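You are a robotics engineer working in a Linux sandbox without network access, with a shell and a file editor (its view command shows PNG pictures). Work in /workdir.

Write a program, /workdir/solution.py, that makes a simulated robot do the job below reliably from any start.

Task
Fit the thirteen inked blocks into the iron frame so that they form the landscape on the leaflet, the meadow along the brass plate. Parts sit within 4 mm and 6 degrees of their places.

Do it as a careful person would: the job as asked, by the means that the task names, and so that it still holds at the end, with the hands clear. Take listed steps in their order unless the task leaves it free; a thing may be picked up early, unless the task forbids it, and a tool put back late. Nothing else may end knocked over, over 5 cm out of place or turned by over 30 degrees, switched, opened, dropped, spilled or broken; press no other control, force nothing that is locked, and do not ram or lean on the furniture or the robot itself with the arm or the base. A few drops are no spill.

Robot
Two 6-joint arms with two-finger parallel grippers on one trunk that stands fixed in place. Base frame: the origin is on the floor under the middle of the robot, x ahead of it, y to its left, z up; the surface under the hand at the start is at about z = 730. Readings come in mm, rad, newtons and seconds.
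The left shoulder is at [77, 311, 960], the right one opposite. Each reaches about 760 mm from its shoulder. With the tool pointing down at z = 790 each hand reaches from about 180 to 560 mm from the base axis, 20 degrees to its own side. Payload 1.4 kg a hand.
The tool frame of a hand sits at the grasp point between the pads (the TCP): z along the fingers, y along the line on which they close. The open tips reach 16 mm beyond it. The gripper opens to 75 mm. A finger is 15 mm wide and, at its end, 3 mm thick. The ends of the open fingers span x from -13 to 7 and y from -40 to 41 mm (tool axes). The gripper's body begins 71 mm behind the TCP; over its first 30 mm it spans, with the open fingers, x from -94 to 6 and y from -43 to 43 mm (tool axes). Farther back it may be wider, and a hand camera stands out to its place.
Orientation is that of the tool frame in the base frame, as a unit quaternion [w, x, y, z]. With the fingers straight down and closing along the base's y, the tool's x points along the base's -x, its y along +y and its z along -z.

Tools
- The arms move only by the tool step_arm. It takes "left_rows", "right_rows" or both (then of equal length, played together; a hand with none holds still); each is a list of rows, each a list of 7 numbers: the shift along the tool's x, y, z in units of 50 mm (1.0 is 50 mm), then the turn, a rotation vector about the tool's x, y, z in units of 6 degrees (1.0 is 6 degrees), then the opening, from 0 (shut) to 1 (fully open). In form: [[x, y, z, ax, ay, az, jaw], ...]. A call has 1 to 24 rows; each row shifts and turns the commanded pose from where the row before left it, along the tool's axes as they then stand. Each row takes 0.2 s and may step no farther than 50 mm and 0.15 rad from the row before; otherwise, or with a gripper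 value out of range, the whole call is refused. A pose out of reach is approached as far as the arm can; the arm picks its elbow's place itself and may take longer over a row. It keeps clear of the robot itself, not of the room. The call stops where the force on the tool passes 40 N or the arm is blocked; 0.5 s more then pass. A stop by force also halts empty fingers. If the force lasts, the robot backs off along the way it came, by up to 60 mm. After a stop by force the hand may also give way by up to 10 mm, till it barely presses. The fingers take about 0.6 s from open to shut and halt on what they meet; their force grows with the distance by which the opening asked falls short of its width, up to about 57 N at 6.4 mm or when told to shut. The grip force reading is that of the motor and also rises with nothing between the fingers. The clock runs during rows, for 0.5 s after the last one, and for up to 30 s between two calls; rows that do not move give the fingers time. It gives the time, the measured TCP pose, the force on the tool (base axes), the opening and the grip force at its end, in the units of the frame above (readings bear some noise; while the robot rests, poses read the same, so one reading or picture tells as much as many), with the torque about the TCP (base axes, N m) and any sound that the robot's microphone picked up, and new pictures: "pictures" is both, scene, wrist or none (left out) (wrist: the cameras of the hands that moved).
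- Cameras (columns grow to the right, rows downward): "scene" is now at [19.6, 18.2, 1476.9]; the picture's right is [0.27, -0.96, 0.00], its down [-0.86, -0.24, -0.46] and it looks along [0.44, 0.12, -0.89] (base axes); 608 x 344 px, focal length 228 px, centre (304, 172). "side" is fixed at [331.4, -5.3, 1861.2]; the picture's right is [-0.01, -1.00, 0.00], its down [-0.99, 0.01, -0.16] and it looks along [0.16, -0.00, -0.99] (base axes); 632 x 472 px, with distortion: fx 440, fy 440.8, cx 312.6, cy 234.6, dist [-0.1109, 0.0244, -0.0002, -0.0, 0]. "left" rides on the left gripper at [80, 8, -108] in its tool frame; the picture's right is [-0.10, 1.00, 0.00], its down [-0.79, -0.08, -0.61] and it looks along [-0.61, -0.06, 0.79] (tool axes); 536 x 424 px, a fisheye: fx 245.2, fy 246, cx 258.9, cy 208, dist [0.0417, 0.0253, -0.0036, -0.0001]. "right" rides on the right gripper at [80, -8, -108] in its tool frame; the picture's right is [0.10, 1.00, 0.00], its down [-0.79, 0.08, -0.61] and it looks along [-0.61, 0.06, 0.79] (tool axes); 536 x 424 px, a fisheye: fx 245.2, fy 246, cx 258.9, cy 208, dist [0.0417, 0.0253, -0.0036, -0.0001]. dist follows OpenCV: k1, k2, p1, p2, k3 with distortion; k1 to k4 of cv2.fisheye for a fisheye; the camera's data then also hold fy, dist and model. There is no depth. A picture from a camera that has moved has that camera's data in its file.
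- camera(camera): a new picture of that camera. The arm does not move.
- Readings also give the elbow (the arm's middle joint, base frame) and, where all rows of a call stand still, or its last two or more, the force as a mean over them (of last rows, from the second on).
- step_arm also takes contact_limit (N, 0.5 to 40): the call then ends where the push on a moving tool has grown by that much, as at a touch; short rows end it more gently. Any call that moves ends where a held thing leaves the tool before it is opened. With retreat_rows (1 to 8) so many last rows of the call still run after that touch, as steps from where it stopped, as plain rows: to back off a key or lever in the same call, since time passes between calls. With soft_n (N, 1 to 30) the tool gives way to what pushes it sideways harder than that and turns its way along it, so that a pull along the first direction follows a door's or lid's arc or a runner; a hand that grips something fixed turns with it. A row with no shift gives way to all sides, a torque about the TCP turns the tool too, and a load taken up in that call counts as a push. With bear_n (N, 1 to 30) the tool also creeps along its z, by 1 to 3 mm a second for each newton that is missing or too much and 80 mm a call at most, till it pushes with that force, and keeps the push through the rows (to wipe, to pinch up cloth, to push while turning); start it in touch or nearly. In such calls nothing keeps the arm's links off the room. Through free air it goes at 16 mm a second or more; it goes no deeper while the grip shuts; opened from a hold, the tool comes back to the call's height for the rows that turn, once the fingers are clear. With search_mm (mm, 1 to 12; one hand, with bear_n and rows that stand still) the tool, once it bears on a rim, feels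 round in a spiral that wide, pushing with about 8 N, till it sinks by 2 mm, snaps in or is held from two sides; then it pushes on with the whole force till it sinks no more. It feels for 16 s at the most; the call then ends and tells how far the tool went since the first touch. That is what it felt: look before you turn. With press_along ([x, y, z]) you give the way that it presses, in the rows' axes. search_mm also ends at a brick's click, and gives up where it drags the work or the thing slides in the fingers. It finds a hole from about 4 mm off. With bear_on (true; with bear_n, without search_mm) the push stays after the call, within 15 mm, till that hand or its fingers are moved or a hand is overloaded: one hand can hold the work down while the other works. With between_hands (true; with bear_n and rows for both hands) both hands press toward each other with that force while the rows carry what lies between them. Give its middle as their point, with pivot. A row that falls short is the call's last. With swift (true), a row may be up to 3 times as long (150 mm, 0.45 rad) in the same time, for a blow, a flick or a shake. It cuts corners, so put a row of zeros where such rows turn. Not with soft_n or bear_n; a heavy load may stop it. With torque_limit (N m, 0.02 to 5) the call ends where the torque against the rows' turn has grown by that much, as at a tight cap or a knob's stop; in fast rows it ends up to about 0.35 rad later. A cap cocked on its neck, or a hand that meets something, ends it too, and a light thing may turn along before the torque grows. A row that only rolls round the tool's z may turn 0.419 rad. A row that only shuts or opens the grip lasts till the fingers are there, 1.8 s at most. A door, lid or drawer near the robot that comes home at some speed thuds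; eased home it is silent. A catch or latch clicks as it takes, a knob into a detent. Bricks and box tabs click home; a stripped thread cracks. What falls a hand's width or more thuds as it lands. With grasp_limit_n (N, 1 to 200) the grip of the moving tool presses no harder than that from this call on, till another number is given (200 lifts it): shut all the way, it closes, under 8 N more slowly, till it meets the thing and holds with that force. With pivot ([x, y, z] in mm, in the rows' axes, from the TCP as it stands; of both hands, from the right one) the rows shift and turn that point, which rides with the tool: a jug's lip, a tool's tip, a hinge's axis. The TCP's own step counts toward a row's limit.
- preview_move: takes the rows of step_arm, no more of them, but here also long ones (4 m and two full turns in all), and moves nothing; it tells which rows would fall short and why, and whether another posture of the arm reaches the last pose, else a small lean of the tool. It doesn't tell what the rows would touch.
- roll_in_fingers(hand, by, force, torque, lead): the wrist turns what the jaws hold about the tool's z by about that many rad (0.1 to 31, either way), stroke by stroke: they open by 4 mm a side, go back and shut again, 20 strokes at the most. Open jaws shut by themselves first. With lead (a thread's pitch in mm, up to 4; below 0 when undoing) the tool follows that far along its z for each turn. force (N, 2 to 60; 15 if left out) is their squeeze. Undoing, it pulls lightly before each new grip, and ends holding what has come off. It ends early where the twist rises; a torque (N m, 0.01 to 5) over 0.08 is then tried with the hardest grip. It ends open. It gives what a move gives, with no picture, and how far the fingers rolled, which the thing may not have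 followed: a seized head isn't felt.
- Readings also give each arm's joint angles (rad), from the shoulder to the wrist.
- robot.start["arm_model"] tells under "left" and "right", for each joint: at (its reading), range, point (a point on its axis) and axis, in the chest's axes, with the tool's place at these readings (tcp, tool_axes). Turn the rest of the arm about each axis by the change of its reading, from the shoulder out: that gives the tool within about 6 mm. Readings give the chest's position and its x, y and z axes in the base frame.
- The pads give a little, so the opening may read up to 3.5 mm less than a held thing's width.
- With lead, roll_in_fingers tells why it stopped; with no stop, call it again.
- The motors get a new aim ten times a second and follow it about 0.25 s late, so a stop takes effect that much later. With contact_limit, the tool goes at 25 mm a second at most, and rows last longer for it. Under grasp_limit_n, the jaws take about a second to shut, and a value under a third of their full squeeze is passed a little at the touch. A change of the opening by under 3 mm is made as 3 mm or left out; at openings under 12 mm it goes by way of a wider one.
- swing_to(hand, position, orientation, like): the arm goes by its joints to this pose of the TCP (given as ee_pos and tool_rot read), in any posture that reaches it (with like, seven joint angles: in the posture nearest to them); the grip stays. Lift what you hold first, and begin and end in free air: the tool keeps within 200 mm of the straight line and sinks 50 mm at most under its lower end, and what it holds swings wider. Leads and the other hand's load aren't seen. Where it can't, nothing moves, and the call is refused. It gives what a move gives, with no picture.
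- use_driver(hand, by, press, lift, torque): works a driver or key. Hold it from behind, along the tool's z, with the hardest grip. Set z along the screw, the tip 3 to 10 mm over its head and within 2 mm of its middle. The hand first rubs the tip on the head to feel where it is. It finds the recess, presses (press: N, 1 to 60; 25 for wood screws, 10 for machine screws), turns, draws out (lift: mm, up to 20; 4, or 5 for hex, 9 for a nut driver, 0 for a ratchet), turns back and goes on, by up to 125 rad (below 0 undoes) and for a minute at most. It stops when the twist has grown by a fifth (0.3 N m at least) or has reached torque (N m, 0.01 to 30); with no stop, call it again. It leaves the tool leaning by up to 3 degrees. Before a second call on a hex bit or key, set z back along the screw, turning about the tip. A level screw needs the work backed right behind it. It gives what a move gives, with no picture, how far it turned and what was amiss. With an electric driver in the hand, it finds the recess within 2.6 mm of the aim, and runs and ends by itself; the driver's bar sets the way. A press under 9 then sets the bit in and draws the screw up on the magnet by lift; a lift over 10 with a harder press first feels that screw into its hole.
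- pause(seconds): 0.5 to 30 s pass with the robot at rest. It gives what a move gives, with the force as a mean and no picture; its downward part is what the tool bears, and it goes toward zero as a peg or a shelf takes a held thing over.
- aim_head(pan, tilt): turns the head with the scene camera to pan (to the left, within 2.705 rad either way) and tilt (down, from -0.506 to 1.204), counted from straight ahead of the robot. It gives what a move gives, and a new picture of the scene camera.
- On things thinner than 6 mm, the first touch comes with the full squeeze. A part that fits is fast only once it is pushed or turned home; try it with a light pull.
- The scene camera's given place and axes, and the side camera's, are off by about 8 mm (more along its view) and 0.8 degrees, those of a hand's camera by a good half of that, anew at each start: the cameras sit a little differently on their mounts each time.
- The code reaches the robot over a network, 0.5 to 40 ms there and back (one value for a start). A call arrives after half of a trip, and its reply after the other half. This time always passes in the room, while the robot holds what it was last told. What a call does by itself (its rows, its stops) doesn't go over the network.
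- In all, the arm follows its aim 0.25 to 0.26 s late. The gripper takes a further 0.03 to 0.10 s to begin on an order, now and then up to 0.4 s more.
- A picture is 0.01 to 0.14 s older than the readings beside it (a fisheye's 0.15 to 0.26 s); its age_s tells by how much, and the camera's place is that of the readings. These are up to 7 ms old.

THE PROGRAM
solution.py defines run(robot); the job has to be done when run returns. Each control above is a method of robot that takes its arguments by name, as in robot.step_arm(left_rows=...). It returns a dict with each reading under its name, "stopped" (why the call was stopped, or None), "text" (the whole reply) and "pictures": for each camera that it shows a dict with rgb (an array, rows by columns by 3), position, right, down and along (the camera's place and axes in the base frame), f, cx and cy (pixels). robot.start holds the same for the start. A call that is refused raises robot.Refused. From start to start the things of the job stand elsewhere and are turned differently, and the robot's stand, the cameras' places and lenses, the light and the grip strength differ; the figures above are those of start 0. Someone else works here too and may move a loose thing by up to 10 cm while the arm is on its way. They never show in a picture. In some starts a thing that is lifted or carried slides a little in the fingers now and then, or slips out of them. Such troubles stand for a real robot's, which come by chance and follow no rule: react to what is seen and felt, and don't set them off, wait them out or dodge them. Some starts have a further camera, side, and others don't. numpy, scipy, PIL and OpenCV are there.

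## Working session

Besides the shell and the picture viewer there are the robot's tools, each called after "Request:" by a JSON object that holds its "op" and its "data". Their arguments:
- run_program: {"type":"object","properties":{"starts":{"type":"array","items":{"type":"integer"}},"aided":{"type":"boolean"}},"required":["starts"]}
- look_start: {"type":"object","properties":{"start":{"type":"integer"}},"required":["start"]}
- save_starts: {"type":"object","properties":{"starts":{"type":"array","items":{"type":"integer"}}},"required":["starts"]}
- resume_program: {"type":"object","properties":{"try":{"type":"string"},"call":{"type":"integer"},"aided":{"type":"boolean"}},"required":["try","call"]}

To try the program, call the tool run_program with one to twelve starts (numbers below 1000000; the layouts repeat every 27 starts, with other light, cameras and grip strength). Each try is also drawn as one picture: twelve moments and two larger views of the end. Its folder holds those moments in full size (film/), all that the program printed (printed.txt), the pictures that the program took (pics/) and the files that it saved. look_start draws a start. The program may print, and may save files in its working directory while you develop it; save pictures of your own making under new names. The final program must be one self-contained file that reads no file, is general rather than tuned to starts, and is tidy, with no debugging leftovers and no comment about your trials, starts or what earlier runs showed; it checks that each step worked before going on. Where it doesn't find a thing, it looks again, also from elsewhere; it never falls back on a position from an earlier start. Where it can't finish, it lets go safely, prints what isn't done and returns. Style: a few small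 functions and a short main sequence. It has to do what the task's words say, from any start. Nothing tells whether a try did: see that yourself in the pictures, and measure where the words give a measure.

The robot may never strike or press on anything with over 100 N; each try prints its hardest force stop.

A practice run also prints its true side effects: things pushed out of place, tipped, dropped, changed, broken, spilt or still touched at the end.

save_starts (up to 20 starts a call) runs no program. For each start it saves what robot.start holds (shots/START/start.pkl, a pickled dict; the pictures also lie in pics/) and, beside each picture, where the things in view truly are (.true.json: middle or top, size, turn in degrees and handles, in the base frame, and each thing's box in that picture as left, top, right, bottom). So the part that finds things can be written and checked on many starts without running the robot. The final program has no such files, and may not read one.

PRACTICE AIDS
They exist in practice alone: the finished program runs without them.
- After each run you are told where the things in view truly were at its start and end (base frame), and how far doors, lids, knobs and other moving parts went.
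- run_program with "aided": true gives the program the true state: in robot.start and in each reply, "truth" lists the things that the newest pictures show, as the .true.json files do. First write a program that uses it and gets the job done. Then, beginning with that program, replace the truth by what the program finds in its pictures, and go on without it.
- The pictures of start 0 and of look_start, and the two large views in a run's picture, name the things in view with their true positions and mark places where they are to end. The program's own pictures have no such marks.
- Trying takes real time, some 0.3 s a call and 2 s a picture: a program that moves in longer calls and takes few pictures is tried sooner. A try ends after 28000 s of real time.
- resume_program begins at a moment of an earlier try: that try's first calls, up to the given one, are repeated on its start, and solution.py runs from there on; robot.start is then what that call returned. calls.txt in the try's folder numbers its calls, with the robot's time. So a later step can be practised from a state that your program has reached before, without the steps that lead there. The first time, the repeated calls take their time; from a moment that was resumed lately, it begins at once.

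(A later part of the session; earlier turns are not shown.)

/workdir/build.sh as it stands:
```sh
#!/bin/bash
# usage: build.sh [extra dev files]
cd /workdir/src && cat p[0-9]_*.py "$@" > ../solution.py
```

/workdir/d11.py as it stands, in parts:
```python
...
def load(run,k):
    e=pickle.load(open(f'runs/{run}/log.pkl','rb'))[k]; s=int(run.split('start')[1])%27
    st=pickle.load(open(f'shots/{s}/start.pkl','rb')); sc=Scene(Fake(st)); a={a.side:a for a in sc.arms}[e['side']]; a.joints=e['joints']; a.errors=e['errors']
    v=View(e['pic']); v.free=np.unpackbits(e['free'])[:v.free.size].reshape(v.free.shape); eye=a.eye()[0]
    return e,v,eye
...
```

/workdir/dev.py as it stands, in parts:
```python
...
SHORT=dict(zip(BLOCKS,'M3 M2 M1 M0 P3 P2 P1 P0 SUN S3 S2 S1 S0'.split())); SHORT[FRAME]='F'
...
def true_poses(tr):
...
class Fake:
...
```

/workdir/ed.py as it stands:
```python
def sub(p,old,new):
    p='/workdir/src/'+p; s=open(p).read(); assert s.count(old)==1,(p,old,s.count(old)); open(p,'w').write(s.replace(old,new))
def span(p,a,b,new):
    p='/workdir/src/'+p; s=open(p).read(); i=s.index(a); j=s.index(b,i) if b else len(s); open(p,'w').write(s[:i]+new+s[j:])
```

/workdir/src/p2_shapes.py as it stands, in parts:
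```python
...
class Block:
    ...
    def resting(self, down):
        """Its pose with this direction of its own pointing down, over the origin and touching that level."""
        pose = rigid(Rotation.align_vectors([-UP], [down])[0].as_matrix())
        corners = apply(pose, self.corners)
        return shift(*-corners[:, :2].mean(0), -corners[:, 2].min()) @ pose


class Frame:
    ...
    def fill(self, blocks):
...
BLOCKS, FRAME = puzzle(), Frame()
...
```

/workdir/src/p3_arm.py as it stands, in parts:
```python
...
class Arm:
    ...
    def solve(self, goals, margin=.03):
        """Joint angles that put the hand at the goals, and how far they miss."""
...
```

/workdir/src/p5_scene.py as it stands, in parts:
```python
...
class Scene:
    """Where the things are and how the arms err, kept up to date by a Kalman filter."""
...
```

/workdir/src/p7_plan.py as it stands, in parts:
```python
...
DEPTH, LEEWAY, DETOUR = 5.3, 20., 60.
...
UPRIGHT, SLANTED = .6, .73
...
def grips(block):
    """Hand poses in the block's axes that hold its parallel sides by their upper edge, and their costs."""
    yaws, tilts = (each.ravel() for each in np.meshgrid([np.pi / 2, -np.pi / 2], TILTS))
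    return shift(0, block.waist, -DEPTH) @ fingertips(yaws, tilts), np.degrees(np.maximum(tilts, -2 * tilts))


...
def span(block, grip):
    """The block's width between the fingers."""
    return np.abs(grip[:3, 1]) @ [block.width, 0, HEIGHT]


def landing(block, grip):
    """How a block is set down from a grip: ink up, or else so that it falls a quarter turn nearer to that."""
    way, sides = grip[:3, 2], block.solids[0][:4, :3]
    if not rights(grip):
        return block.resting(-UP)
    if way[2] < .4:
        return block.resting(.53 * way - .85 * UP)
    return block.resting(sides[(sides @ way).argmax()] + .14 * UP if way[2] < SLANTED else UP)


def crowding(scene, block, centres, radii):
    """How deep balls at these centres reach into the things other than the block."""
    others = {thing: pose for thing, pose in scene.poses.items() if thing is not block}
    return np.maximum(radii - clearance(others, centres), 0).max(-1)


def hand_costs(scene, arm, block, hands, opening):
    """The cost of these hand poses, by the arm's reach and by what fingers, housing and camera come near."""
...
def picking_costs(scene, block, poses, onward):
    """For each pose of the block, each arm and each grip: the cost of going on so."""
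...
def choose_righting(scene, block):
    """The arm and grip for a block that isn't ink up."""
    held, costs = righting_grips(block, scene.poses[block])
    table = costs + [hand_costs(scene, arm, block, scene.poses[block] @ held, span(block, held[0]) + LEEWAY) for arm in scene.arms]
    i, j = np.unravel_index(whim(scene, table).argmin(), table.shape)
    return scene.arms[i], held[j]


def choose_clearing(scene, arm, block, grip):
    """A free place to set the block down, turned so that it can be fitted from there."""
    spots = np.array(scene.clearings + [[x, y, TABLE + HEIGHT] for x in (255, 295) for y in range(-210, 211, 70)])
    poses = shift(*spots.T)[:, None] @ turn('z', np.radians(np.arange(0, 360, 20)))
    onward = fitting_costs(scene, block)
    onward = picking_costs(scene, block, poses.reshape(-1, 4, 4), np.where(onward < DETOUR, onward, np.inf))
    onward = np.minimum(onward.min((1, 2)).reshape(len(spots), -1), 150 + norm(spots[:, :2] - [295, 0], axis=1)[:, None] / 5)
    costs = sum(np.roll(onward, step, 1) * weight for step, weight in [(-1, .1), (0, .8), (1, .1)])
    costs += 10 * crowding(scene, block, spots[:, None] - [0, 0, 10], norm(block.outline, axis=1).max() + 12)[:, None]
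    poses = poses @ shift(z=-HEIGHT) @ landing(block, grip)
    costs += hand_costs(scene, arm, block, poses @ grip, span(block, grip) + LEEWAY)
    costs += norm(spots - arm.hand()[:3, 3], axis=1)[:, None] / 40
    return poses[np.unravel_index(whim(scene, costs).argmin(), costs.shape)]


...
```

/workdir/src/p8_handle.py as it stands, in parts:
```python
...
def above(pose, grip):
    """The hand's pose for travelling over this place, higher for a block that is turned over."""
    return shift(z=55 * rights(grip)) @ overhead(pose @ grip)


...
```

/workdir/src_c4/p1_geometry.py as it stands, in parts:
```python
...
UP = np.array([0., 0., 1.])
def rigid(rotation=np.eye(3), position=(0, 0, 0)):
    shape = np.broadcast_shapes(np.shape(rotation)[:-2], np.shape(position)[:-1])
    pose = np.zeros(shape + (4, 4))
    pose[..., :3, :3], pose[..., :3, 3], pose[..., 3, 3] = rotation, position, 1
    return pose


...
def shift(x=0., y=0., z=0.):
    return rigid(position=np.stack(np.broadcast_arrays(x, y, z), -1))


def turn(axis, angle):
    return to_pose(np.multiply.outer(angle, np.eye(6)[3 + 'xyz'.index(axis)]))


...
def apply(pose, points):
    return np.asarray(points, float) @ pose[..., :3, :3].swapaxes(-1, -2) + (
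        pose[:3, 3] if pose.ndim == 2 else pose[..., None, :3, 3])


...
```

```bash
cd /workdir && python - <<'E'
from ed import *
sub('p7_plan.py','''    return block.resting(sides[(sides @ way).argmax()] + .14 * UP if way[2] < SLANTED else UP)''',
'''    return block.resting(sides[(sides @ way).argmax()] + .14 * UP) if way[2] < SLANTED else turn('y', np.pi)''')
sub('p7_plan.py','''    onward = picking_costs(scene, block, poses.reshape(-1, 4, 4), np.where(onward < DETOUR, onward, np.inf))
''','''    useful = grips(block)[0][:, 2, 2] > -SLANTED if grip[2, 2] > SLANTED else onward < DETOUR
    onward = picking_costs(scene, block, poses.reshape(-1, 4, 4), np.where(useful, onward, np.inf))
''')
sub('p7_plan.py','''turned so that it can be fitted from there."""''','''turned so that it can be fitted, or turned over, from there."""''')
sub('p7_plan.py','150 + norm(spots','200 + norm(spots')
E
./build.sh; cat > d12.py <<'E'
from dev import *
np.set_printoptions(precision=0,suppress=True,linewidth=220)
rng=np.random.default_rng(int(sys.argv[1]))
for it in range(14):
    s=rng.integers(27); st=pickle.load(open(f'shots/{s}/start.pkl','rb')); W=true_poses(list(truth.load(s).values())); S=Scene(Fake(st)); S.poses=dict(W)
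    n=rng.integers(13); b=BLOCKS[n]; FRAME.fill(BLOCKS[:n]); S.clearings=[p[:3,3] for x,p in S.poses.items() if x is not FRAME]
    for x in BLOCKS[:n]: del S.poses[x]
    for _ in range(99):
        t=rng.uniform(.1,.9); p=t*W[b][:3,3]+(1-t)*(W[FRAME]@b.snug)[:3,3]
        face=5-rng.integers(2)*1 if False else (4 if rng.random()<.5 else rng.integers(4))
        P=shift(p[0],p[1],738 if p[0]>370 else 730)@turn('z',rng.uniform(0,6.3))@b.resting(b.solids[0][face,:3])
        if crowding(S,b,apply(P,b.corners),1)<=0: break
    S.poses[b]=P; o=f'{s} {SHORT[b]} {P[:2,3]} '
    for k in range(6):
        P=S.poses[b]
        if P[2,2]>UPRIGHT: break
        arm,g=choose_righting(S,b); c1=hand_costs(S,arm,b,(P@g)[None],span(b,g)+20)[0]; Q=choose_clearing(S,arm,b,g); c2=hand_costs(S,arm,b,(Q@g)[None],span(b,g)+20)[0]
        m=[arm.solve(above(X,g))[1] for X in (P,Q)]
        o+=' | %s lean %d cost %.0f -> %s lean %d cost %.0f miss %.1f'%(arm.side[0],np.degrees(np.arccos(-(P@g)[2,2])),c1,Q[:2,3],np.degrees(np.arccos(-(Q@g)[2,2])),c2,max(m))
        N=b.solids[0][:,:3]@Q[:3,:3].T; f=5 if g[2,2]<.4 else N[:,2].argmin()
        R=rigid(Rotation.align_vectors([-UP],[N[f]])[0].as_matrix()@Q[:3,:3]); C=apply(R,b.corners); S.poses[b]=shift(*apply(Q,b.corners)[:,:2].mean(0)-C[:,:2].mean(0),730-C[:,2].min())@R
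    print(o,flush=True)
E
(python d12.py 1 > /tmp/a.txt 2>&1 & python d12.py 2 > /tmp/b.txt 2>&1; wait); cat /tmp/a.txt /tmp/b.txt | sed 's/ lean / /g; s/ cost / c/g; s/ miss 0.0//g'
```

```text
12 P1 [424. 198.]  | l 45 c79 -> [298. 150.] 40 c0 | l 0 c0 -> [525. 312.] 58 c0
6 P3 [454. -79.]  | r 0 c0 -> [ 312. -363.] 58 c0
22 P3 [501. 269.]  | l 0 c0 -> [423. 377.] 58 c0
7 P0 [380. -70.]  | r 0 c0 -> [ 344. -143.] 58 c0
24 S3 [ 565. -107.]  | r 50 c4 -> [ 430. -197.] 58 c0 miss 0.2
9 S2 [ 598. -188.]  | r 20 c0 -> [308. -87.] 58 c0
23 M1 [ 498. -108.]  | r 0 c0 -> [ 435. -251.] 0 c0 | r 45 c79 -> [251. -60.] 40 c0 | r 0 c5 -> [253. -65.] 58 c0
5 S1 [ 612. -253.]  | r 20 c0 -> [ 319. -171.] 58 c0
12 S1 [ 614. -107.]  | l 30 cinf -> [434. 309.] 58 c0 miss 156.8
26 M0 [385.  -5.]  | l 0 c39 -> [379. 398.] 58 c0
21 S1 [613. -97.]  | r 45 c0 -> [424. -69.] 58 c0
23 M0 [315. -89.]  | r 45 c72 -> [ 292. -200.] 39 c0 | r 0 c0 -> [ 293. -204.] 58 c0
6 P3 [507. 129.]  | l 0 c0 -> [417. 248.] 0 c0 | l 45 c0 -> [ 307. -367.] 46 c33 | r 0 c0 -> [ 312. -363.] 58 c0
1 S3 [360.  78.]  | l 0 c0 -> [423. 168.] 58 c0
22 M0 [ 290. -120.]  | l 45 c0 -> [286. -75.] 37 c0 | l 0 c0 -> [295. -76.] 58 c0
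2 P0 [ 374. -130.]  | r 0 c0 -> [292. -65.] 58 c0
1 M1 [ 495. -181.]  | l 45 c0 -> [295. 199.] 37 c0 | l 0 c0 -> [ 532. -264.] 58 c0
25 M1 [ 493. -220.]  | r 0 c0 -> [ 420. -296.] 58 c0
22 P2 [459. 228.]  | l 0 c0 -> [419. 372.] 58 c0
20 P1 [435. 196.]  | l 0 c0 -> [529. 358.] 58 c0
10 S0 [581. 148.]  | l 30 cinf -> [415. 163.] 58 c0 miss 21.2
15 M1 [ 565. -188.]  | r 45 c79 -> [ 252. -150.] 40 c0 | r 0 c8 -> [336. 368.] 58 c0
13 S0 [620. 264.]  | l 45 c85 -> [290. 130.] 47 c0 | l 0 c0 -> [294. 134.] 58 c0
14 P1 [312. 119.]  | l 45 c0 -> [286.  64.] 40 c0 | l 0 c0 -> [291. 205.] 58 c0 miss 2.8
0 P1 [450. 126.]  | l 45 c79 -> [472. 387.] 40 c0 | l 0 c0 -> [474. 393.] 58 c0
26 S3 [523. -95.]  | l 45 c149 -> [372. 387.] 37 c0 | l 0 c0 -> [292. 205.] 58 c0
7 S0 [647. 104.]  | l 45 c149 -> [289. 219.] 47 c0 | l 0 c0 -> [296. 216.] 58 c5 miss 2.4
15 M2 [ 359. -176.]  | r 0 c0 -> [ 251. -206.] 58 c0
```

```bash
cd /workdir && ls && wc -l src/*.py && cat build.sh && cat src/p0*.py src/p1*.py src/p2*.py
```

```text
__pycache__
a3.py
a4.py
b1.py
b2.py
b3.py
b4.py
b5.py
b6.py
b7.py
build.sh
c1.py
c2.py
c3.py
c4.py
cam.py
d1.py
d10.py
d11.py
d11b.py
d12.py
d2.py
d3.py
d4.py
d5.pkl
d5.py
d6.py
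d7.py
d8.py
d9.py
dev.py
ed.py
exp1.py
exp2.py
exp3.py
exp_head.py
kin.py
mont.py
old_solution.py
pics
runs
shots
solution.py
src
src_c4
start0
t1.py
t2.py
t3.py
t4.py
t5.py
t6.py
trk.py
truth.py
v
v1.py
v2.py
v3.py
vis.py
   14 src/p0_head.py
   64 src/p1_geometry.py
  119 src/p2_shapes.py
  224 src/p3_arm.py
  326 src/p4_vision.py
  125 src/p5_scene.py
  133 src/p6_survey.py
  152 src/p7_plan.py
  200 src/p8_handle.py
   60 src/p9_main.py
   28 src/x_collect.py
   69 src/x_dev.py
   29 src/x_drag.py
   38 src/x_fault.py
   17 src/x_prev.py
   35 src/x_touch.py
 1633 total
#!/bin/bash
# usage: build.sh [extra dev files]
cd /workdir/src && cat p[0-9]_*.py "$@" > ../solution.py
"""Fits the thirteen linocut blocks into the iron frame.

Units are mm and rad; a pose is a 4 x 4 matrix. The hand cameras measure the
blocks and the frame, and with them how far each arm lies off its readings.
Each block is then slid against its neighbours and let down into its place.
"""
from contextlib import suppress

import cv2
import numpy as np
from numpy.linalg import inv, norm
from scipy.linalg import block_diag
from scipy.spatial.transform import Rotation


# ---------------------------------------------------------------- geometry

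UP = np.array([0., 0., 1.])


def rigid(rotation=np.eye(3), position=(0, 0, 0)):
    shape = np.broadcast_shapes(np.shape(rotation)[:-2], np.shape(position)[:-1])
    pose = np.zeros(shape + (4, 4))
    pose[..., :3, :3], pose[..., :3, 3], pose[..., 3, 3] = rotation, position, 1
    return pose


def skew(v):
    return np.cross(np.eye(3), np.asarray(v, float)[..., None, :])


def to_pose(step):
    """The pose of a shift and a rotation vector, six numbers in all."""
    step = np.asarray(step, float)
    k, angle = skew(step[..., 3:]), norm(step[..., 3:], axis=-1)[..., None, None] + 1e-12
    return rigid(np.eye(3) + np.sin(angle) / angle * k + (1 - np.cos(angle)) / angle ** 2 * k @ k,
                 step[..., :3])


def to_step(pose):
    r = pose[..., :3, :3]
    axis = (r - r.swapaxes(-1, -2))[..., [2, 0, 1], [1, 2, 0]] / 2
    sine = norm(axis, axis=-1) + 1e-12
    angle = np.arctan2(sine, (np.trace(r, axis1=-2, axis2=-1) - 1) / 2)
    return np.concatenate([pose[..., :3, 3], axis * (angle / sine)[..., None]], -1)


def shift(x=0., y=0., z=0.):
    return rigid(position=np.stack(np.broadcast_arrays(x, y, z), -1))


def turn(axis, angle):
    return to_pose(np.multiply.outer(angle, np.eye(6)[3 + 'xyz'.index(axis)]))


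def yaw_of(pose):
    return np.arctan2(pose[1, 0] - pose[0, 1], pose[0, 0] + pose[1, 1])


def adjoint(pose):
    r = pose[:3, :3]
    return np.block([[r, skew(pose[:3, 3]) @ r], [np.zeros((3, 3)), r]])


def apply(pose, points):
    return np.asarray(points, float) @ pose[..., :3, :3].swapaxes(-1, -2) + (
        pose[:3, 3] if pose.ndim == 2 else pose[..., None, :3, 3])


def spread(shifts, degrees):
    """The covariance of a pose from its deviations along and about x, y and z."""
    return np.diag(np.r_[np.ones(3) * shifts, np.ones(3) * np.radians(degrees)] ** 2)


def pointing_down(yaw, tilt):
    """The hand with its fingers leaning by tilt toward the direction yaw."""
    return turn('z', yaw) @ turn('y', np.pi - np.asarray(tilt))


# ---------------------------------------------------------------- the puzzle

# Frame axes: x along the brass plate, y away from it, origin in the middle of the underside.
COLUMNS = np.array([0, 42, 92, 130, 184]) - 92.
HORIZONS = np.array([[0] * 5, [40, 52, 36, 46, 30], [88, 116, 80, 100, 66], [150] * 5]) - 75.
SUN_TOP = np.array([126, 118]) - 75.
HEIGHT, FLOOR, WALL, GAP = 22., 5., 16., .6
BRASS = (-30, 30, -86.5, -78)
TABLE, TOPS = 730., 757.
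# Hue range and least saturation of each ink, for different kinds of light.
INKS = [('meadow', 72, 120, .25), ('meadow', 65, 108, .35), ('mountain', 255, 310, .2), ('mountain', 245, 325, .1),
        ('sky', 190, 228, .25), ('sky', 180, 235, .15), ('sun', 36, 62, .5), ('sun', 46, 64, .3)]
WOOD = 22, 50, .33
# The corners of a block's four sides, its inked face and its back, anticlockwise from outside.
FACES = np.array([[i, i + 4, (i + 1) % 4 + 4, (i + 1) % 4] for i in range(4)] + [[0, 1, 2, 3], [7, 6, 5, 4]])


def rectangle(left, right, bottom, top):
    return np.array([[left, bottom], [right, bottom], [right, top], [left, top]], float)


def at_height(outline, z):
    return np.c_[outline, np.full(len(outline), z)]


def outward(outline):
    along = np.roll(outline, -1, 0) - outline
    return np.c_[along[:, 1], -along[:, 0]] / norm(along, axis=1)[:, None]


def prism(outline, low, high):
    """A convex solid as rows of outward normal and distance."""
    normals = outward(outline)
    return np.vstack([np.c_[at_height(normals, 0), (normals * outline).sum(1)], [0, 0, 1, high], [0, 0, -1, -low]])


def clearance(things, points):
    """How far these points lie outside the things, given with their poses."""
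    gaps = [(apply(inv(pose), points) @ solid[:, :3].T - solid[:, 3]).max(-1)
            for thing, pose in things.items() for solid in thing.solids]
    return np.min([np.full(points.shape[:-1], np.inf), *gaps], 0)


def edge_points(starts, ends, weight, gap):
    """Points along edges, as rows of place, direction and weight."""
    rows = []
    for a, b in zip(starts, ends):
        length = norm(b - a)
        rows += [[*(a + (b - a) * t / length), *((b - a) / length), weight]
                 for t in np.linspace(2.5, length - 2.5, max(2, int(length / gap)))]
    return np.array(rows)


def rim(outline, z, weight, gap):
    corners = at_height(outline, z)
    return edge_points(corners, np.roll(corners, -1, 0), weight, gap)


class Block:
    """One block. Its axes are the frame's, with the origin in the middle of its inked face."""

    def __init__(self, ink, column, row, below, above):
        corners = np.c_[COLUMNS[[column, column + 1, column + 1, column]], [*below, *above[::-1]]]
        corners += GAP / 2 * np.array([[1, 1], [-1, 1], [-1, -1], [1, -1]])
        self.name, self.ink, self.column, self.row = f'{ink} block {column + 1}', ink, column, row
        self.outline, self.width = corners - corners.mean(0), np.ptp(corners[:, 0])
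        self.waist = (self.outline[:2, 1].max() + self.outline[2:, 1].min()) / 2
        self.snug = shift(GAP * (4 - column), -GAP * (row + 1)) @ shift(*corners.mean(0), FLOOR + HEIGHT)
        self.solids = [prism(self.outline, -HEIGHT, 0)]
        self.corners = np.vstack([at_height(self.outline, 0), at_height(self.outline, -HEIGHT)])
        self.edges = np.vstack([rim(self.outline, 0, 1, 3), rim(self.outline, -HEIGHT, .4, 4),
                                edge_points(at_height(self.outline, -HEIGHT), at_height(self.outline, -2), .4, 4)])

    def resting(self, down):
        """Its pose with this direction of its own pointing down, over the origin and touching that level."""
        pose = rigid(Rotation.align_vectors([-UP], [down])[0].as_matrix())
        corners = apply(pose, self.corners)
        return shift(*-corners[:, :2].mean(0), -corners[:, 2].min()) @ pose


class Frame:
    """The frame together with the blocks that are in it."""
    name = 'frame'
    outline, inner = rectangle(-106.3, 106.3, -89.3, 89.3), rectangle(-92.3, 92.3, -75.3, 75.3)

    def __init__(self):
        self.fill([])

    def fill(self, blocks):
        self.blocks = blocks
        self.solids = [prism(np.array([self.outline[i - 1], self.outline[i], self.inner[i], self.inner[i - 1]]), 0, WALL)
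                       for i in range(4)]
        edges = [rim(self.outline, WALL, 1, 5), rim(self.inner, WALL, .7, 5), rim(self.outline, 0, .4, 6),
                 rim(self.inner, FLOOR, .4, 6), rim(rectangle(*BRASS), WALL + 1, .7, 4)]
        for block in blocks:
            corners = apply(block.snug, at_height(block.outline, 0))
            plain = np.array([True, block.column == 3, True, block.column == 0])
            self.solids.append(prism(corners[:, :2], FLOOR, FLOOR + HEIGHT))
            edges.append(edge_points(corners[plain], np.roll(corners, -1, 0)[plain], 1, 5))
        self.edges = np.vstack(edges)


def puzzle():
    """The blocks in the leaflet's order, row by row, each row from its right end."""
    blocks = []
    for row, ink in enumerate(['meadow', 'mountain', 'sky']):
        for column in 3, 2, 1, 0:
            below, above = HORIZONS[row:row + 2, column:column + 2]
            if (row, column) == (2, 3):
                blocks += [Block('sun', 3, 2, below, SUN_TOP), Block(ink, 3, 3, SUN_TOP, above)]
            else:
                blocks.append(Block(ink, column, row, below, above))
    return blocks


BLOCKS, FRAME = puzzle(), Frame()
POND = BLOCKS[1]
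```

```bash
cd /workdir && cat src/p3*.py src/p7*.py
```

```text
# ---------------------------------------------------------------- arms

JOINTS = [0, 1, 3, 4, 5, 6]
OPEN, CARRY = 75., 805.
# The front and top of the robot's body; balls round the hand's camera, its line of sight, fingers and housing.
BODY = np.array([162., 846.])
BULGES = np.array([[80, 0, -108, 22], [63, 0, -78, 6], [50, 0, -55, 6], [0, 40, 0, 15], [0, -40, 0, 15],
                   [-90, 35, -85, 35], [-90, -35, -85, 35]], float)
MISS_SCALE = np.array([1, 1, 1, 60, 60, 60.])
# What friction usually holds each joint back by, going down and going up.
LAG = np.outer([-1, 1], [.005, .015, .008, .006, .006, .007])
# How an arm may lie off its readings: the joints' zeros, their give under
# weight, the shoulder's place, the hand's seat, and a rest that varies with posture.
WANDER = spread(1.5, .25)
ARM_DOUBT = block_diag(np.eye(6) * .05 ** 2, np.eye(6) * .03 ** 2, spread(8, .6), spread(7, .8), WANDER)


class Setback(Exception):
    """A step has not worked out."""


def camera_pose(picture):
    axes = np.transpose([picture['right'], picture['down'], picture['along']])
    return rigid(Rotation.from_matrix(axes).as_matrix(), picture['position'])


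def overhead(hands):
    """The poses above these, and clear of the body, from which the fingertips travel."""
    tips = (hands @ shift(z=16))[..., :3, 3]
    return shift(np.maximum(225 - tips[..., 0], 0), 0, CARRY - tips[..., 2]) @ hands


class Arm:
    """One arm, moved through its joint angles."""

    def __init__(self, robot, side):
        start, model = robot.start, robot.start['arm_model'][side]
        chest = rigid(np.transpose(start['chest axes']), start['chest position'])
        self.robot, self.side, self.sign = robot, side, 1 if side == 'left' else -1
        self.zero, self.limits = np.take(model['at'], JOINTS), np.take(model['range'], JOINTS, 0)
        self.points = apply(chest, np.take(model['point'], JOINTS, 0))
        self.axes = np.take(model['axis'], JOINTS, 0) @ chest[:3, :3].T
        self.axes /= norm(self.axes, axis=1)[:, None]
        self.tool = chest @ rigid(np.transpose(model['tool_axes']), model['tcp'])
        self.screws = rigid(skew(self.axes), np.cross(self.points, self.axes)) * [[1], [1], [1], [0]]
        self.errors, self.lag = np.zeros(len(ARM_DOUBT)), LAG.copy()
        self.read(start)
        self.aim, self.opening, self.load, self.parked = self.joints, OPEN, None, False
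        self.mount = inv(self.reading) @ camera_pose(start['pictures'][side])
        self.tips, self.tips_known, self.open_views = np.eye(4), False, []

    def read(self, reply):
        turned = Rotation.from_quat(np.roll(reply[self.side + '_tool_rot'], -1))
        self.reading = rigid(turned.as_matrix(), reply[self.side + '_ee_pos'])
        self.width = reply[self.side + '_width']
        self.joints = np.take(reply[self.side + '_joint angles'], JOINTS)
        self.joints = self.joints + self.correction(self.joints, self.chain(self.joints)[0], self.reading)

    def chain(self, joints):
        """The pose that the robot reads at these joint angles, and its Jacobian."""
        pose, axes, points = np.eye(4), [], []
        for i, screw in enumerate(self.screws):
            angle = (joints[..., i] - self.zero[i])[..., None, None]
            pose = pose @ (np.eye(4) + np.sin(angle) * screw + (1 - np.cos(angle)) * (screw @ screw))
            axes.append(pose[..., :3, :3] @ self.axes[i])
            points.append(pose[..., :3, :3] @ self.points[i] + pose[..., :3, 3])
        pose, axes, points = pose @ self.tool, np.stack(axes, -2), np.stack(points, -2)
        speeds = np.cross(axes, pose[..., None, :3, 3] - points)
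        return pose, np.concatenate([speeds, axes], -1).swapaxes(-1, -2)

    def wrist(self, joints, errors):
        pose, jacobian = self.chain(joints)
        lever = pose[..., None, :3, :3] @ [-35., 0, -110]
        load = (jacobian[..., 2, :] + np.cross(jacobian[..., 3:, :].swapaxes(-1, -2), lever)[..., 2]) / 400
        pose = self.chain(joints + errors[..., :6] + errors[..., 6:12] * load)[0]
        shoulder = shift(*self.points[0])
        return (shoulder @ to_pose(errors[..., 12:18]) @ inv(shoulder) @ pose
                @ to_pose(errors[..., 18:24] + errors[..., 24:]))

    def hand(self, joints=None):
        """Where the hand truly is, as far as the pictures have shown."""
        return self.wrist(self.joints if joints is None else joints, self.errors) @ self.tips

    def eye(self):
        """The pose of the hand's camera, and how it depends on the arm's errors."""
        pose = self.wrist(self.joints, self.errors) @ self.mount
        others = self.wrist(self.joints, self.errors + 1e-4 * np.eye(len(self.errors))) @ self.mount
        return pose, to_step(inv(pose) @ others).T / 1e-4

    def correction(self, joints, pose, goal, loose=True):
        """The damped change of the loose joints that takes pose toward goal."""
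        miss = to_step(rigid(goal[..., :3, :3] @ pose[..., :3, :3].swapaxes(-1, -2), (goal - pose)[..., :3, 3]))
        jacobian = self.chain(joints)[1] * MISS_SCALE[:, None] * loose
        back = jacobian.swapaxes(-1, -2)
        step = np.linalg.solve(back @ jacobian + 25 * np.eye(6), back @ (miss * MISS_SCALE)[..., None])[..., 0]
        return step / np.maximum(1, np.abs(step).max(-1, keepdims=True) / .6)

    def solve(self, goals, margin=.03):
        """Joint angles that put the hand at the goals, and how far they miss."""
        low, high = self.limits[:, 0] + margin + [0, 0, .22, 0, 0, 0], self.limits[:, 1] - margin
        joints = np.array([0, 1, 1, 1, 1.57, 0]) - np.multiply.outer(
            self.heading(goals[..., :3, 3]), [self.sign, 0, 0, 0, 0, 0])
        for step in range(13):
            loose = step < 10 or ((low < joints) & (joints < high))[..., None, :]
            joints = np.clip(joints + self.correction(joints, self.hand(joints), goals, loose), low, high)
        return joints, norm(to_step(inv(goals) @ self.hand(joints)) * MISS_SCALE, axis=-1)

    def heading(self, places):
        away = places - self.points[0]
        return np.arctan2(away[..., 1], away[..., 0])

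    def play(self, aims, **options):
        """Command these joint angles, one to a row."""
        gap = to_step(inv(self.chain(self.aim)[0]) @ self.chain(aims[0])[0])
        lead = np.linspace(self.aim, aims[0], 2 + int(max(norm(gap[:3]) / 30, norm(gap[3:]) / .1)))
        aims = np.vstack([lead[1:-1], aims])
        poses = self.chain(np.vstack([self.aim, aims]))[0]
        rows = np.c_[to_step(inv(poses[:-1]) @ poses[1:]) / np.repeat([50, np.radians(6)], 3),
                     np.full(len(aims), self.opening / OPEN)]
        self.aim, self.parked = aims[-1], False
        for first in range(0, len(rows), 24):
            reply = self.robot.step_arm(**{self.side + '_rows': rows[first:first + 24].tolist()}, **options)
            self.read(reply)
            if reply['stopped'] or 'short by' in reply['text']:
                self.aim = self.joints
                raise Setback(f"the {self.side} arm stopped: {reply['stopped'] or 'out of reach'}")

    def glide(self, goal, pace=30., free=True):
        """Move straight in the joints, each commanded ahead by what its friction holds back."""
        start, way = self.joints, (goal > self.joints).astype(int)
        moving = np.abs(goal - start) > .0015
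        ends = self.chain(np.array([start, goal]))[0]
        probe = self.chain(np.linspace(start, goal, 9))[0]
        length = np.abs(to_step(inv(probe[:-1]) @ probe[1:]) * [1, 1, 1, 370, 370, 370])
        count = int(8 * max(norm(length[:, :3], axis=1).max(), norm(length[:, 3:], axis=1).max()) / pace) + 2
        parts = np.cumsum(np.minimum(np.minimum(np.arange(1, count + 1), np.arange(count, 0, -1)), 2))[:, None]
        path = start + (goal - start) * parts / parts[-1]
        poses = self.chain(path)[0]
        dip = np.maximum(ends[:, 2, 3].min() - poses[:, 2, 3], 0)
        path += self.correction(path, poses, shift(z=dip) @ poses)
        aims = np.where(moving, path + self.lag[way, range(6)], self.aim + path - goal)
        self.play(np.clip(aims, self.limits[:, 0] + .01, self.limits[:, 1] - .01))
        surprise = self.aim - self.joints - self.lag[way, range(6)]
        if free and np.abs(surprise * moving).max() < .04:
            self.lag[way, range(6)] += .35 * moving * surprise
            self.lag = np.clip(self.lag, LAG - .013, LAG + .013)

    def move(self, goal, within=10., pace=30., free=True):
        """Take the hand to a pose, correcting by the readings until it is within so many mm."""
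        joints, miss = self.solve(goal)
        if miss > 4.5:
            raise Setback(f'the {self.side} arm does not reach far enough')
        for _ in range(6):
            self.glide(joints, pace, free)
            if np.all(np.abs((goal - self.hand())[:3, 3]) < within):
                break

    def press(self, goal):
        """Go slowly toward a pose that something may keep the hand from."""
        self.move(goal, np.inf, 6, free=False)

    def rise(self):
        hand = self.hand()
        if hand[2, 3] < CARRY - 15:
            self.glide(self.solve(overhead(hand))[0], 15, free=False)

    def trace(self, goals):
        """Follow these poses closely, one to a row."""
        path = self.solve(goals)[0]
        self.play(path + self.lag[(np.gradient(path, axis=0) > 0).astype(int), range(6)])

    def room(self, joints):
        """How far the arm stays from the robot's body and from its own shoulder."""
        balls = apply(self.chain(joints)[0], BULGES[:, :3])
        gaps = norm(np.maximum(balls[..., ::2] - BODY, 0), axis=-1) - BULGES[:, 3]
        shoulder = norm(balls[..., 0, :2] - self.points[0, :2], axis=-1) - 110
        return np.min([gaps.min(-1), shoulder, (1.26 - joints[..., 0]) * 300], 0)

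    def strain(self, hands):
        """The cost of getting to these poses from above: high near the body or stretched, infinite out of reach."""
        heading = self.heading(hands[..., :3, 3])
        joints, miss = self.solve(shift(4 * np.cos(heading), 4 * np.sin(heading)) @ hands, .12)
        room = self.room(joints)
        reached = (miss < .3) & (room > 4)
        reached[reached] = self.solve(overhead(hands[reached]), .12)[1] < .3
        return np.where(reached, 4 * np.maximum(24 - room, 0) + 250 * np.maximum(.65 - joints[..., 2], 0), np.inf)

    def set_opening(self, opening):
        self.opening = float(np.clip(opening, 0, OPEN))
        self.load = None if opening else self.load
        self.play(np.array([self.aim] * 4))

    def let_go(self, opening, back=0.):
        """Stop pushing, open the fingers, draw them back so far, and rise."""
        self.play(np.array([self.joints] * 2))
        self.set_opening(opening)
        if back:
            self.press(shift(z=5) @ self.hand() @ shift(z=-back))
            self.move(shift(z=50) @ self.hand())
        self.rise()

    def holds(self):
        return self.opening == 0 and self.width > 15

    def resume(self):
        """Rise and reset the robot's commanded pose, which is in doubt after a stop."""
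        with suppress(Setback):
            self.rise()
        self.aim = self.joints
        self.read(self.robot.swing_to(
            hand=self.side, position=self.reading[:3, 3].tolist(),
            orientation=np.roll(Rotation.from_matrix(self.reading[:3, :3]).as_quat(), 1).tolist()))

    def park(self):
        if not self.parked:
            self.rise()
            self.move(shift(270, 420 * self.sign, 840 if self.holds() else 950) @ pointing_down(.3 * self.sign, 0), 50)
            self.resume()
            self.parked = True

    def snapshot(self):
        return self.robot.camera(camera=self.side)['pictures'][self.side]


# ---------------------------------------------------------------- planning

DEPTH, LEEWAY, DETOUR = 5.3, 20., 60.
TILTS = np.radians(np.arange(-30, 51, 5))
# Cosines: of the lean up to which a block counts as lying, and of the tilt from which a grip can turn it over.
UPRIGHT, SLANTED = .6, .73


def fingertips(yaws, tilts):
    """Hand poses with the lowest edge of the fingertips at the origin."""
    return shift(z=7 * np.abs(np.sin(tilts))) @ pointing_down(yaws, tilts) @ shift(z=-16)


def grips(block):
    """Hand poses in the block's axes that hold its parallel sides by their upper edge, and their costs."""
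    yaws, tilts = (each.ravel() for each in np.meshgrid([np.pi / 2, -np.pi / 2], TILTS))
    return shift(0, block.waist, -DEPTH) @ fingertips(yaws, tilts), np.degrees(np.maximum(tilts, -2 * tilts))


def righting_grips(block, pose):
    """Grips and their costs for a block that lies on its ink or stands on a side."""
    held, costs = grips(block)
    if pose[2, 2] < -UPRIGHT:
        return shift(z=-HEIGHT) @ turn('y', np.pi) @ held, np.where(held[:, 2, 2] > -SLANTED, 0, costs + 2 * DETOUR)
    up, sides = pose[2, :3] * [1, 1, 0] / norm(pose[2, :2]), block.solids[0][:4]
    top = up / (sides[:, :3] @ up / sides[:, 3]).max()
    return rigid(np.c_[UP, np.cross(up, UP), up], top - 7 * up - HEIGHT / 2 * UP) @ shift(y=-block.waist) @ held, costs


def rights(grip):
    return grip[2, 2] > -.4


def span(block, grip):
    """The block's width between the fingers."""
    return np.abs(grip[:3, 1]) @ [block.width, 0, HEIGHT]


def landing(block, grip):
    """How a block is set down from a grip: ink up, or else so that it falls a quarter turn nearer to that."""
    way, sides = grip[:3, 2], block.solids[0][:4, :3]
    if not rights(grip):
        return block.resting(-UP)
    if way[2] < .4:
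        return block.resting(.53 * way - .85 * UP)
    return block.resting(sides[(sides @ way).argmax()] + .14 * UP) if way[2] < SLANTED else turn('y', np.pi)


def crowding(scene, block, centres, radii):
    """How deep balls at these centres reach into the things other than the block."""
    others = {thing: pose for thing, pose in scene.poses.items() if thing is not block}
    return np.maximum(radii - clearance(others, centres), 0).max(-1)


def hand_costs(scene, arm, block, hands, opening):
    """The cost of these hand poses, by the arm's reach and by what fingers, housing and camera come near."""
    side = min(opening, OPEN) / 2 + 2
    balls = apply(hands, [[4, side, 16], [4, -side, 16], [-5, side, 16], [-5, -side, 16],
                          [-85, 35, -80], [-85, -35, -80], [80, 0, -108]])
    low = np.maximum(TOPS + np.array([-5, -5, 12]) - balls[..., 4:, 2], 0).max(-1)
    return arm.strain(hands) + 15 * (low + crowding(scene, block, balls, np.array([5, 5, 5, 5, 18, 18, 36])))


def whim(scene, costs):
    """Costs with a random part that grows with each setback, so that a failed plan isn't just repeated."""
    return costs + np.random.default_rng(scene.setbacks).uniform(0, 12 * scene.setbacks, costs.shape)


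def fitting_costs(scene, block):
    """For each arm and grip: the cost of fitting the block so, or DETOUR if it can't be done well."""
    held, costs = grips(block)
    aims = scene.seat(block) @ shift([[-8], [8]], [[10], [-8]], 2) @ held
    strains = np.array([arm.strain(aims).max(0) for arm in scene.arms])
    return np.where(costs + strains <= max((costs + strains).min() + 10, 20), np.minimum(strains, DETOUR - 1), DETOUR)


def picking_costs(scene, block, poses, onward):
    """For each pose of the block, each arm and each grip: the cost of going on so."""
    held, costs = grips(block)
    table = np.repeat((costs + onward)[None], len(poses), 0)
    for i, j in zip(*np.nonzero(np.isfinite(table[0]))):
        table[:, i, j] += hand_costs(scene, scene.arms[i], block, poses @ held[j], block.width + LEEWAY)
    return table


def choose_grip(scene, block):
    """The arm and grip for a block and whether it can go straight into the frame; None if there is no grip."""
    onward = fitting_costs(scene, block)
    table = picking_costs(scene, block, scene.poses[block][None], onward)[0]
    if table.min() < 3 * DETOUR:
        i, j = np.unravel_index(whim(scene, table).argmin(), table.shape)
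        return scene.arms[i], grips(block)[0][j], onward[i, j] < DETOUR


def choose_righting(scene, block):
    """The arm and grip for a block that isn't ink up."""
    held, costs = righting_grips(block, scene.poses[block])
    table = costs + [hand_costs(scene, arm, block, scene.poses[block] @ held, span(block, held[0]) + LEEWAY) for arm in scene.arms]
    i, j = np.unravel_index(whim(scene, table).argmin(), table.shape)
    return scene.arms[i], held[j]


def choose_clearing(scene, arm, block, grip):
    """A free place to set the block down, turned so that it can be fitted, or turned over, from there."""
    spots = np.array(scene.clearings + [[x, y, TABLE + HEIGHT] for x in (255, 295) for y in range(-210, 211, 70)])
    poses = shift(*spots.T)[:, None] @ turn('z', np.radians(np.arange(0, 360, 20)))
    onward = fitting_costs(scene, block)
    useful = grips(block)[0][:, 2, 2] > -SLANTED if grip[2, 2] > SLANTED else onward < DETOUR
    onward = picking_costs(scene, block, poses.reshape(-1, 4, 4), np.where(useful, onward, np.inf))
    onward = np.minimum(onward.min((1, 2)).reshape(len(spots), -1), 200 + norm(spots[:, :2] - [295, 0], axis=1)[:, None] / 5)
    costs = sum(np.roll(onward, step, 1) * weight for step, weight in [(-1, .1), (0, .8), (1, .1)])
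    costs += 10 * crowding(scene, block, spots[:, None] - [0, 0, 10], norm(block.outline, axis=1).max() + 12)[:, None]
    poses = poses @ shift(z=-HEIGHT) @ landing(block, grip)
    costs += hand_costs(scene, arm, block, poses @ grip, span(block, grip) + LEEWAY)
    costs += norm(spots - arm.hand()[:3, 3], axis=1)[:, None] / 40
    return poses[np.unravel_index(whim(scene, costs).argmin(), costs.shape)]


def choose_touch(scene, block, hook):
    """An arm, a hand pose in the block's axes with the fingertips on its face or hooked behind it, and its yaw."""
    pose, points, options = scene.poses[block], rim(block.outline, 0, 1, 2)[:, :2] @ [1, 1j], []
    level = shift(*pose[:3, 3]) @ turn('z', yaw_of(pose))
    asides, tilts, rolls = (each.ravel() for each in np.meshgrid(
        np.arange(-1.5, 1.6, .25), np.radians(np.arange(0, 61, 5) if hook else np.arange(-25, 36, 5)),
        [0, -1.3, 1.3] if hook else [0]))
    for arm in scene.arms:
        yaws = arm.heading(pose[:3, 3]) - yaw_of(pose) + asides
        seen = points * np.exp(-1j * yaws)[:, None]
        beyond = hook * (np.where(np.abs(seen.imag) < 8, seen.real, 0).max(1) + 10)
        hands = level @ shift(beyond * np.cos(yaws), beyond * np.sin(yaws)) @ fingertips(yaws, tilts) @ turn('z', rolls)
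        slant = hook * np.arccos(np.abs(outward(block.outline) @ [np.cos(yaws), np.sin(yaws)]).max(0).clip(0, 1))
        costs = hand_costs(scene, arm, block, shift(z=-8 * hook) @ hands, 0)
        costs = whim(scene, costs + np.degrees(np.abs(tilts)) + 10 * (np.abs(asides) + np.abs(rolls)) + 30 * slant)
        options.append((costs.min(), arm, inv(pose) @ hands[costs.argmin()], yaws[costs.argmin()] + yaw_of(pose)))
    cost, *choice = min(options, key=lambda option: option[0])
    if np.isinf(cost):
        raise Setback(f'the {block.name} is out of reach')
    return choice


def choose_way(scene, arm, block, touch, turns):
    """The shift in one of these directions that draws a block, past the other things, to where it can be gripped."""
    turns, lengths = turns[:, None], np.arange(20, 141, 20)
    ways = shift(lengths * np.cos(turns), lengths * np.sin(turns))
    ends = ways @ scene.poses[block]
    onward = picking_costs(scene, block, ends.reshape(-1, 4, 4), fitting_costs(scene, block)).min((1, 2))
    onward = np.minimum(onward.reshape(ends.shape[:2]), 200 + np.abs(norm(ends[..., :2, 3] - arm.points[0, :2], axis=-1) - 350))
    onward = (onward + np.c_[np.full(len(turns), 400), onward[:, :-1]]) / 2
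    bumps = 4 * crowding(scene, block, apply(ends, rim(block.outline, 8 - HEIGHT, 1, 12)[:, :3]), 6)
    costs = onward + np.cumsum(bumps + np.minimum(hand_costs(scene, arm, block, ends @ touch, 0), 300), 1) + lengths / 5
    return ways[np.unravel_index(whim(scene, costs).argmin(), costs.shape)][:3, 3]
```

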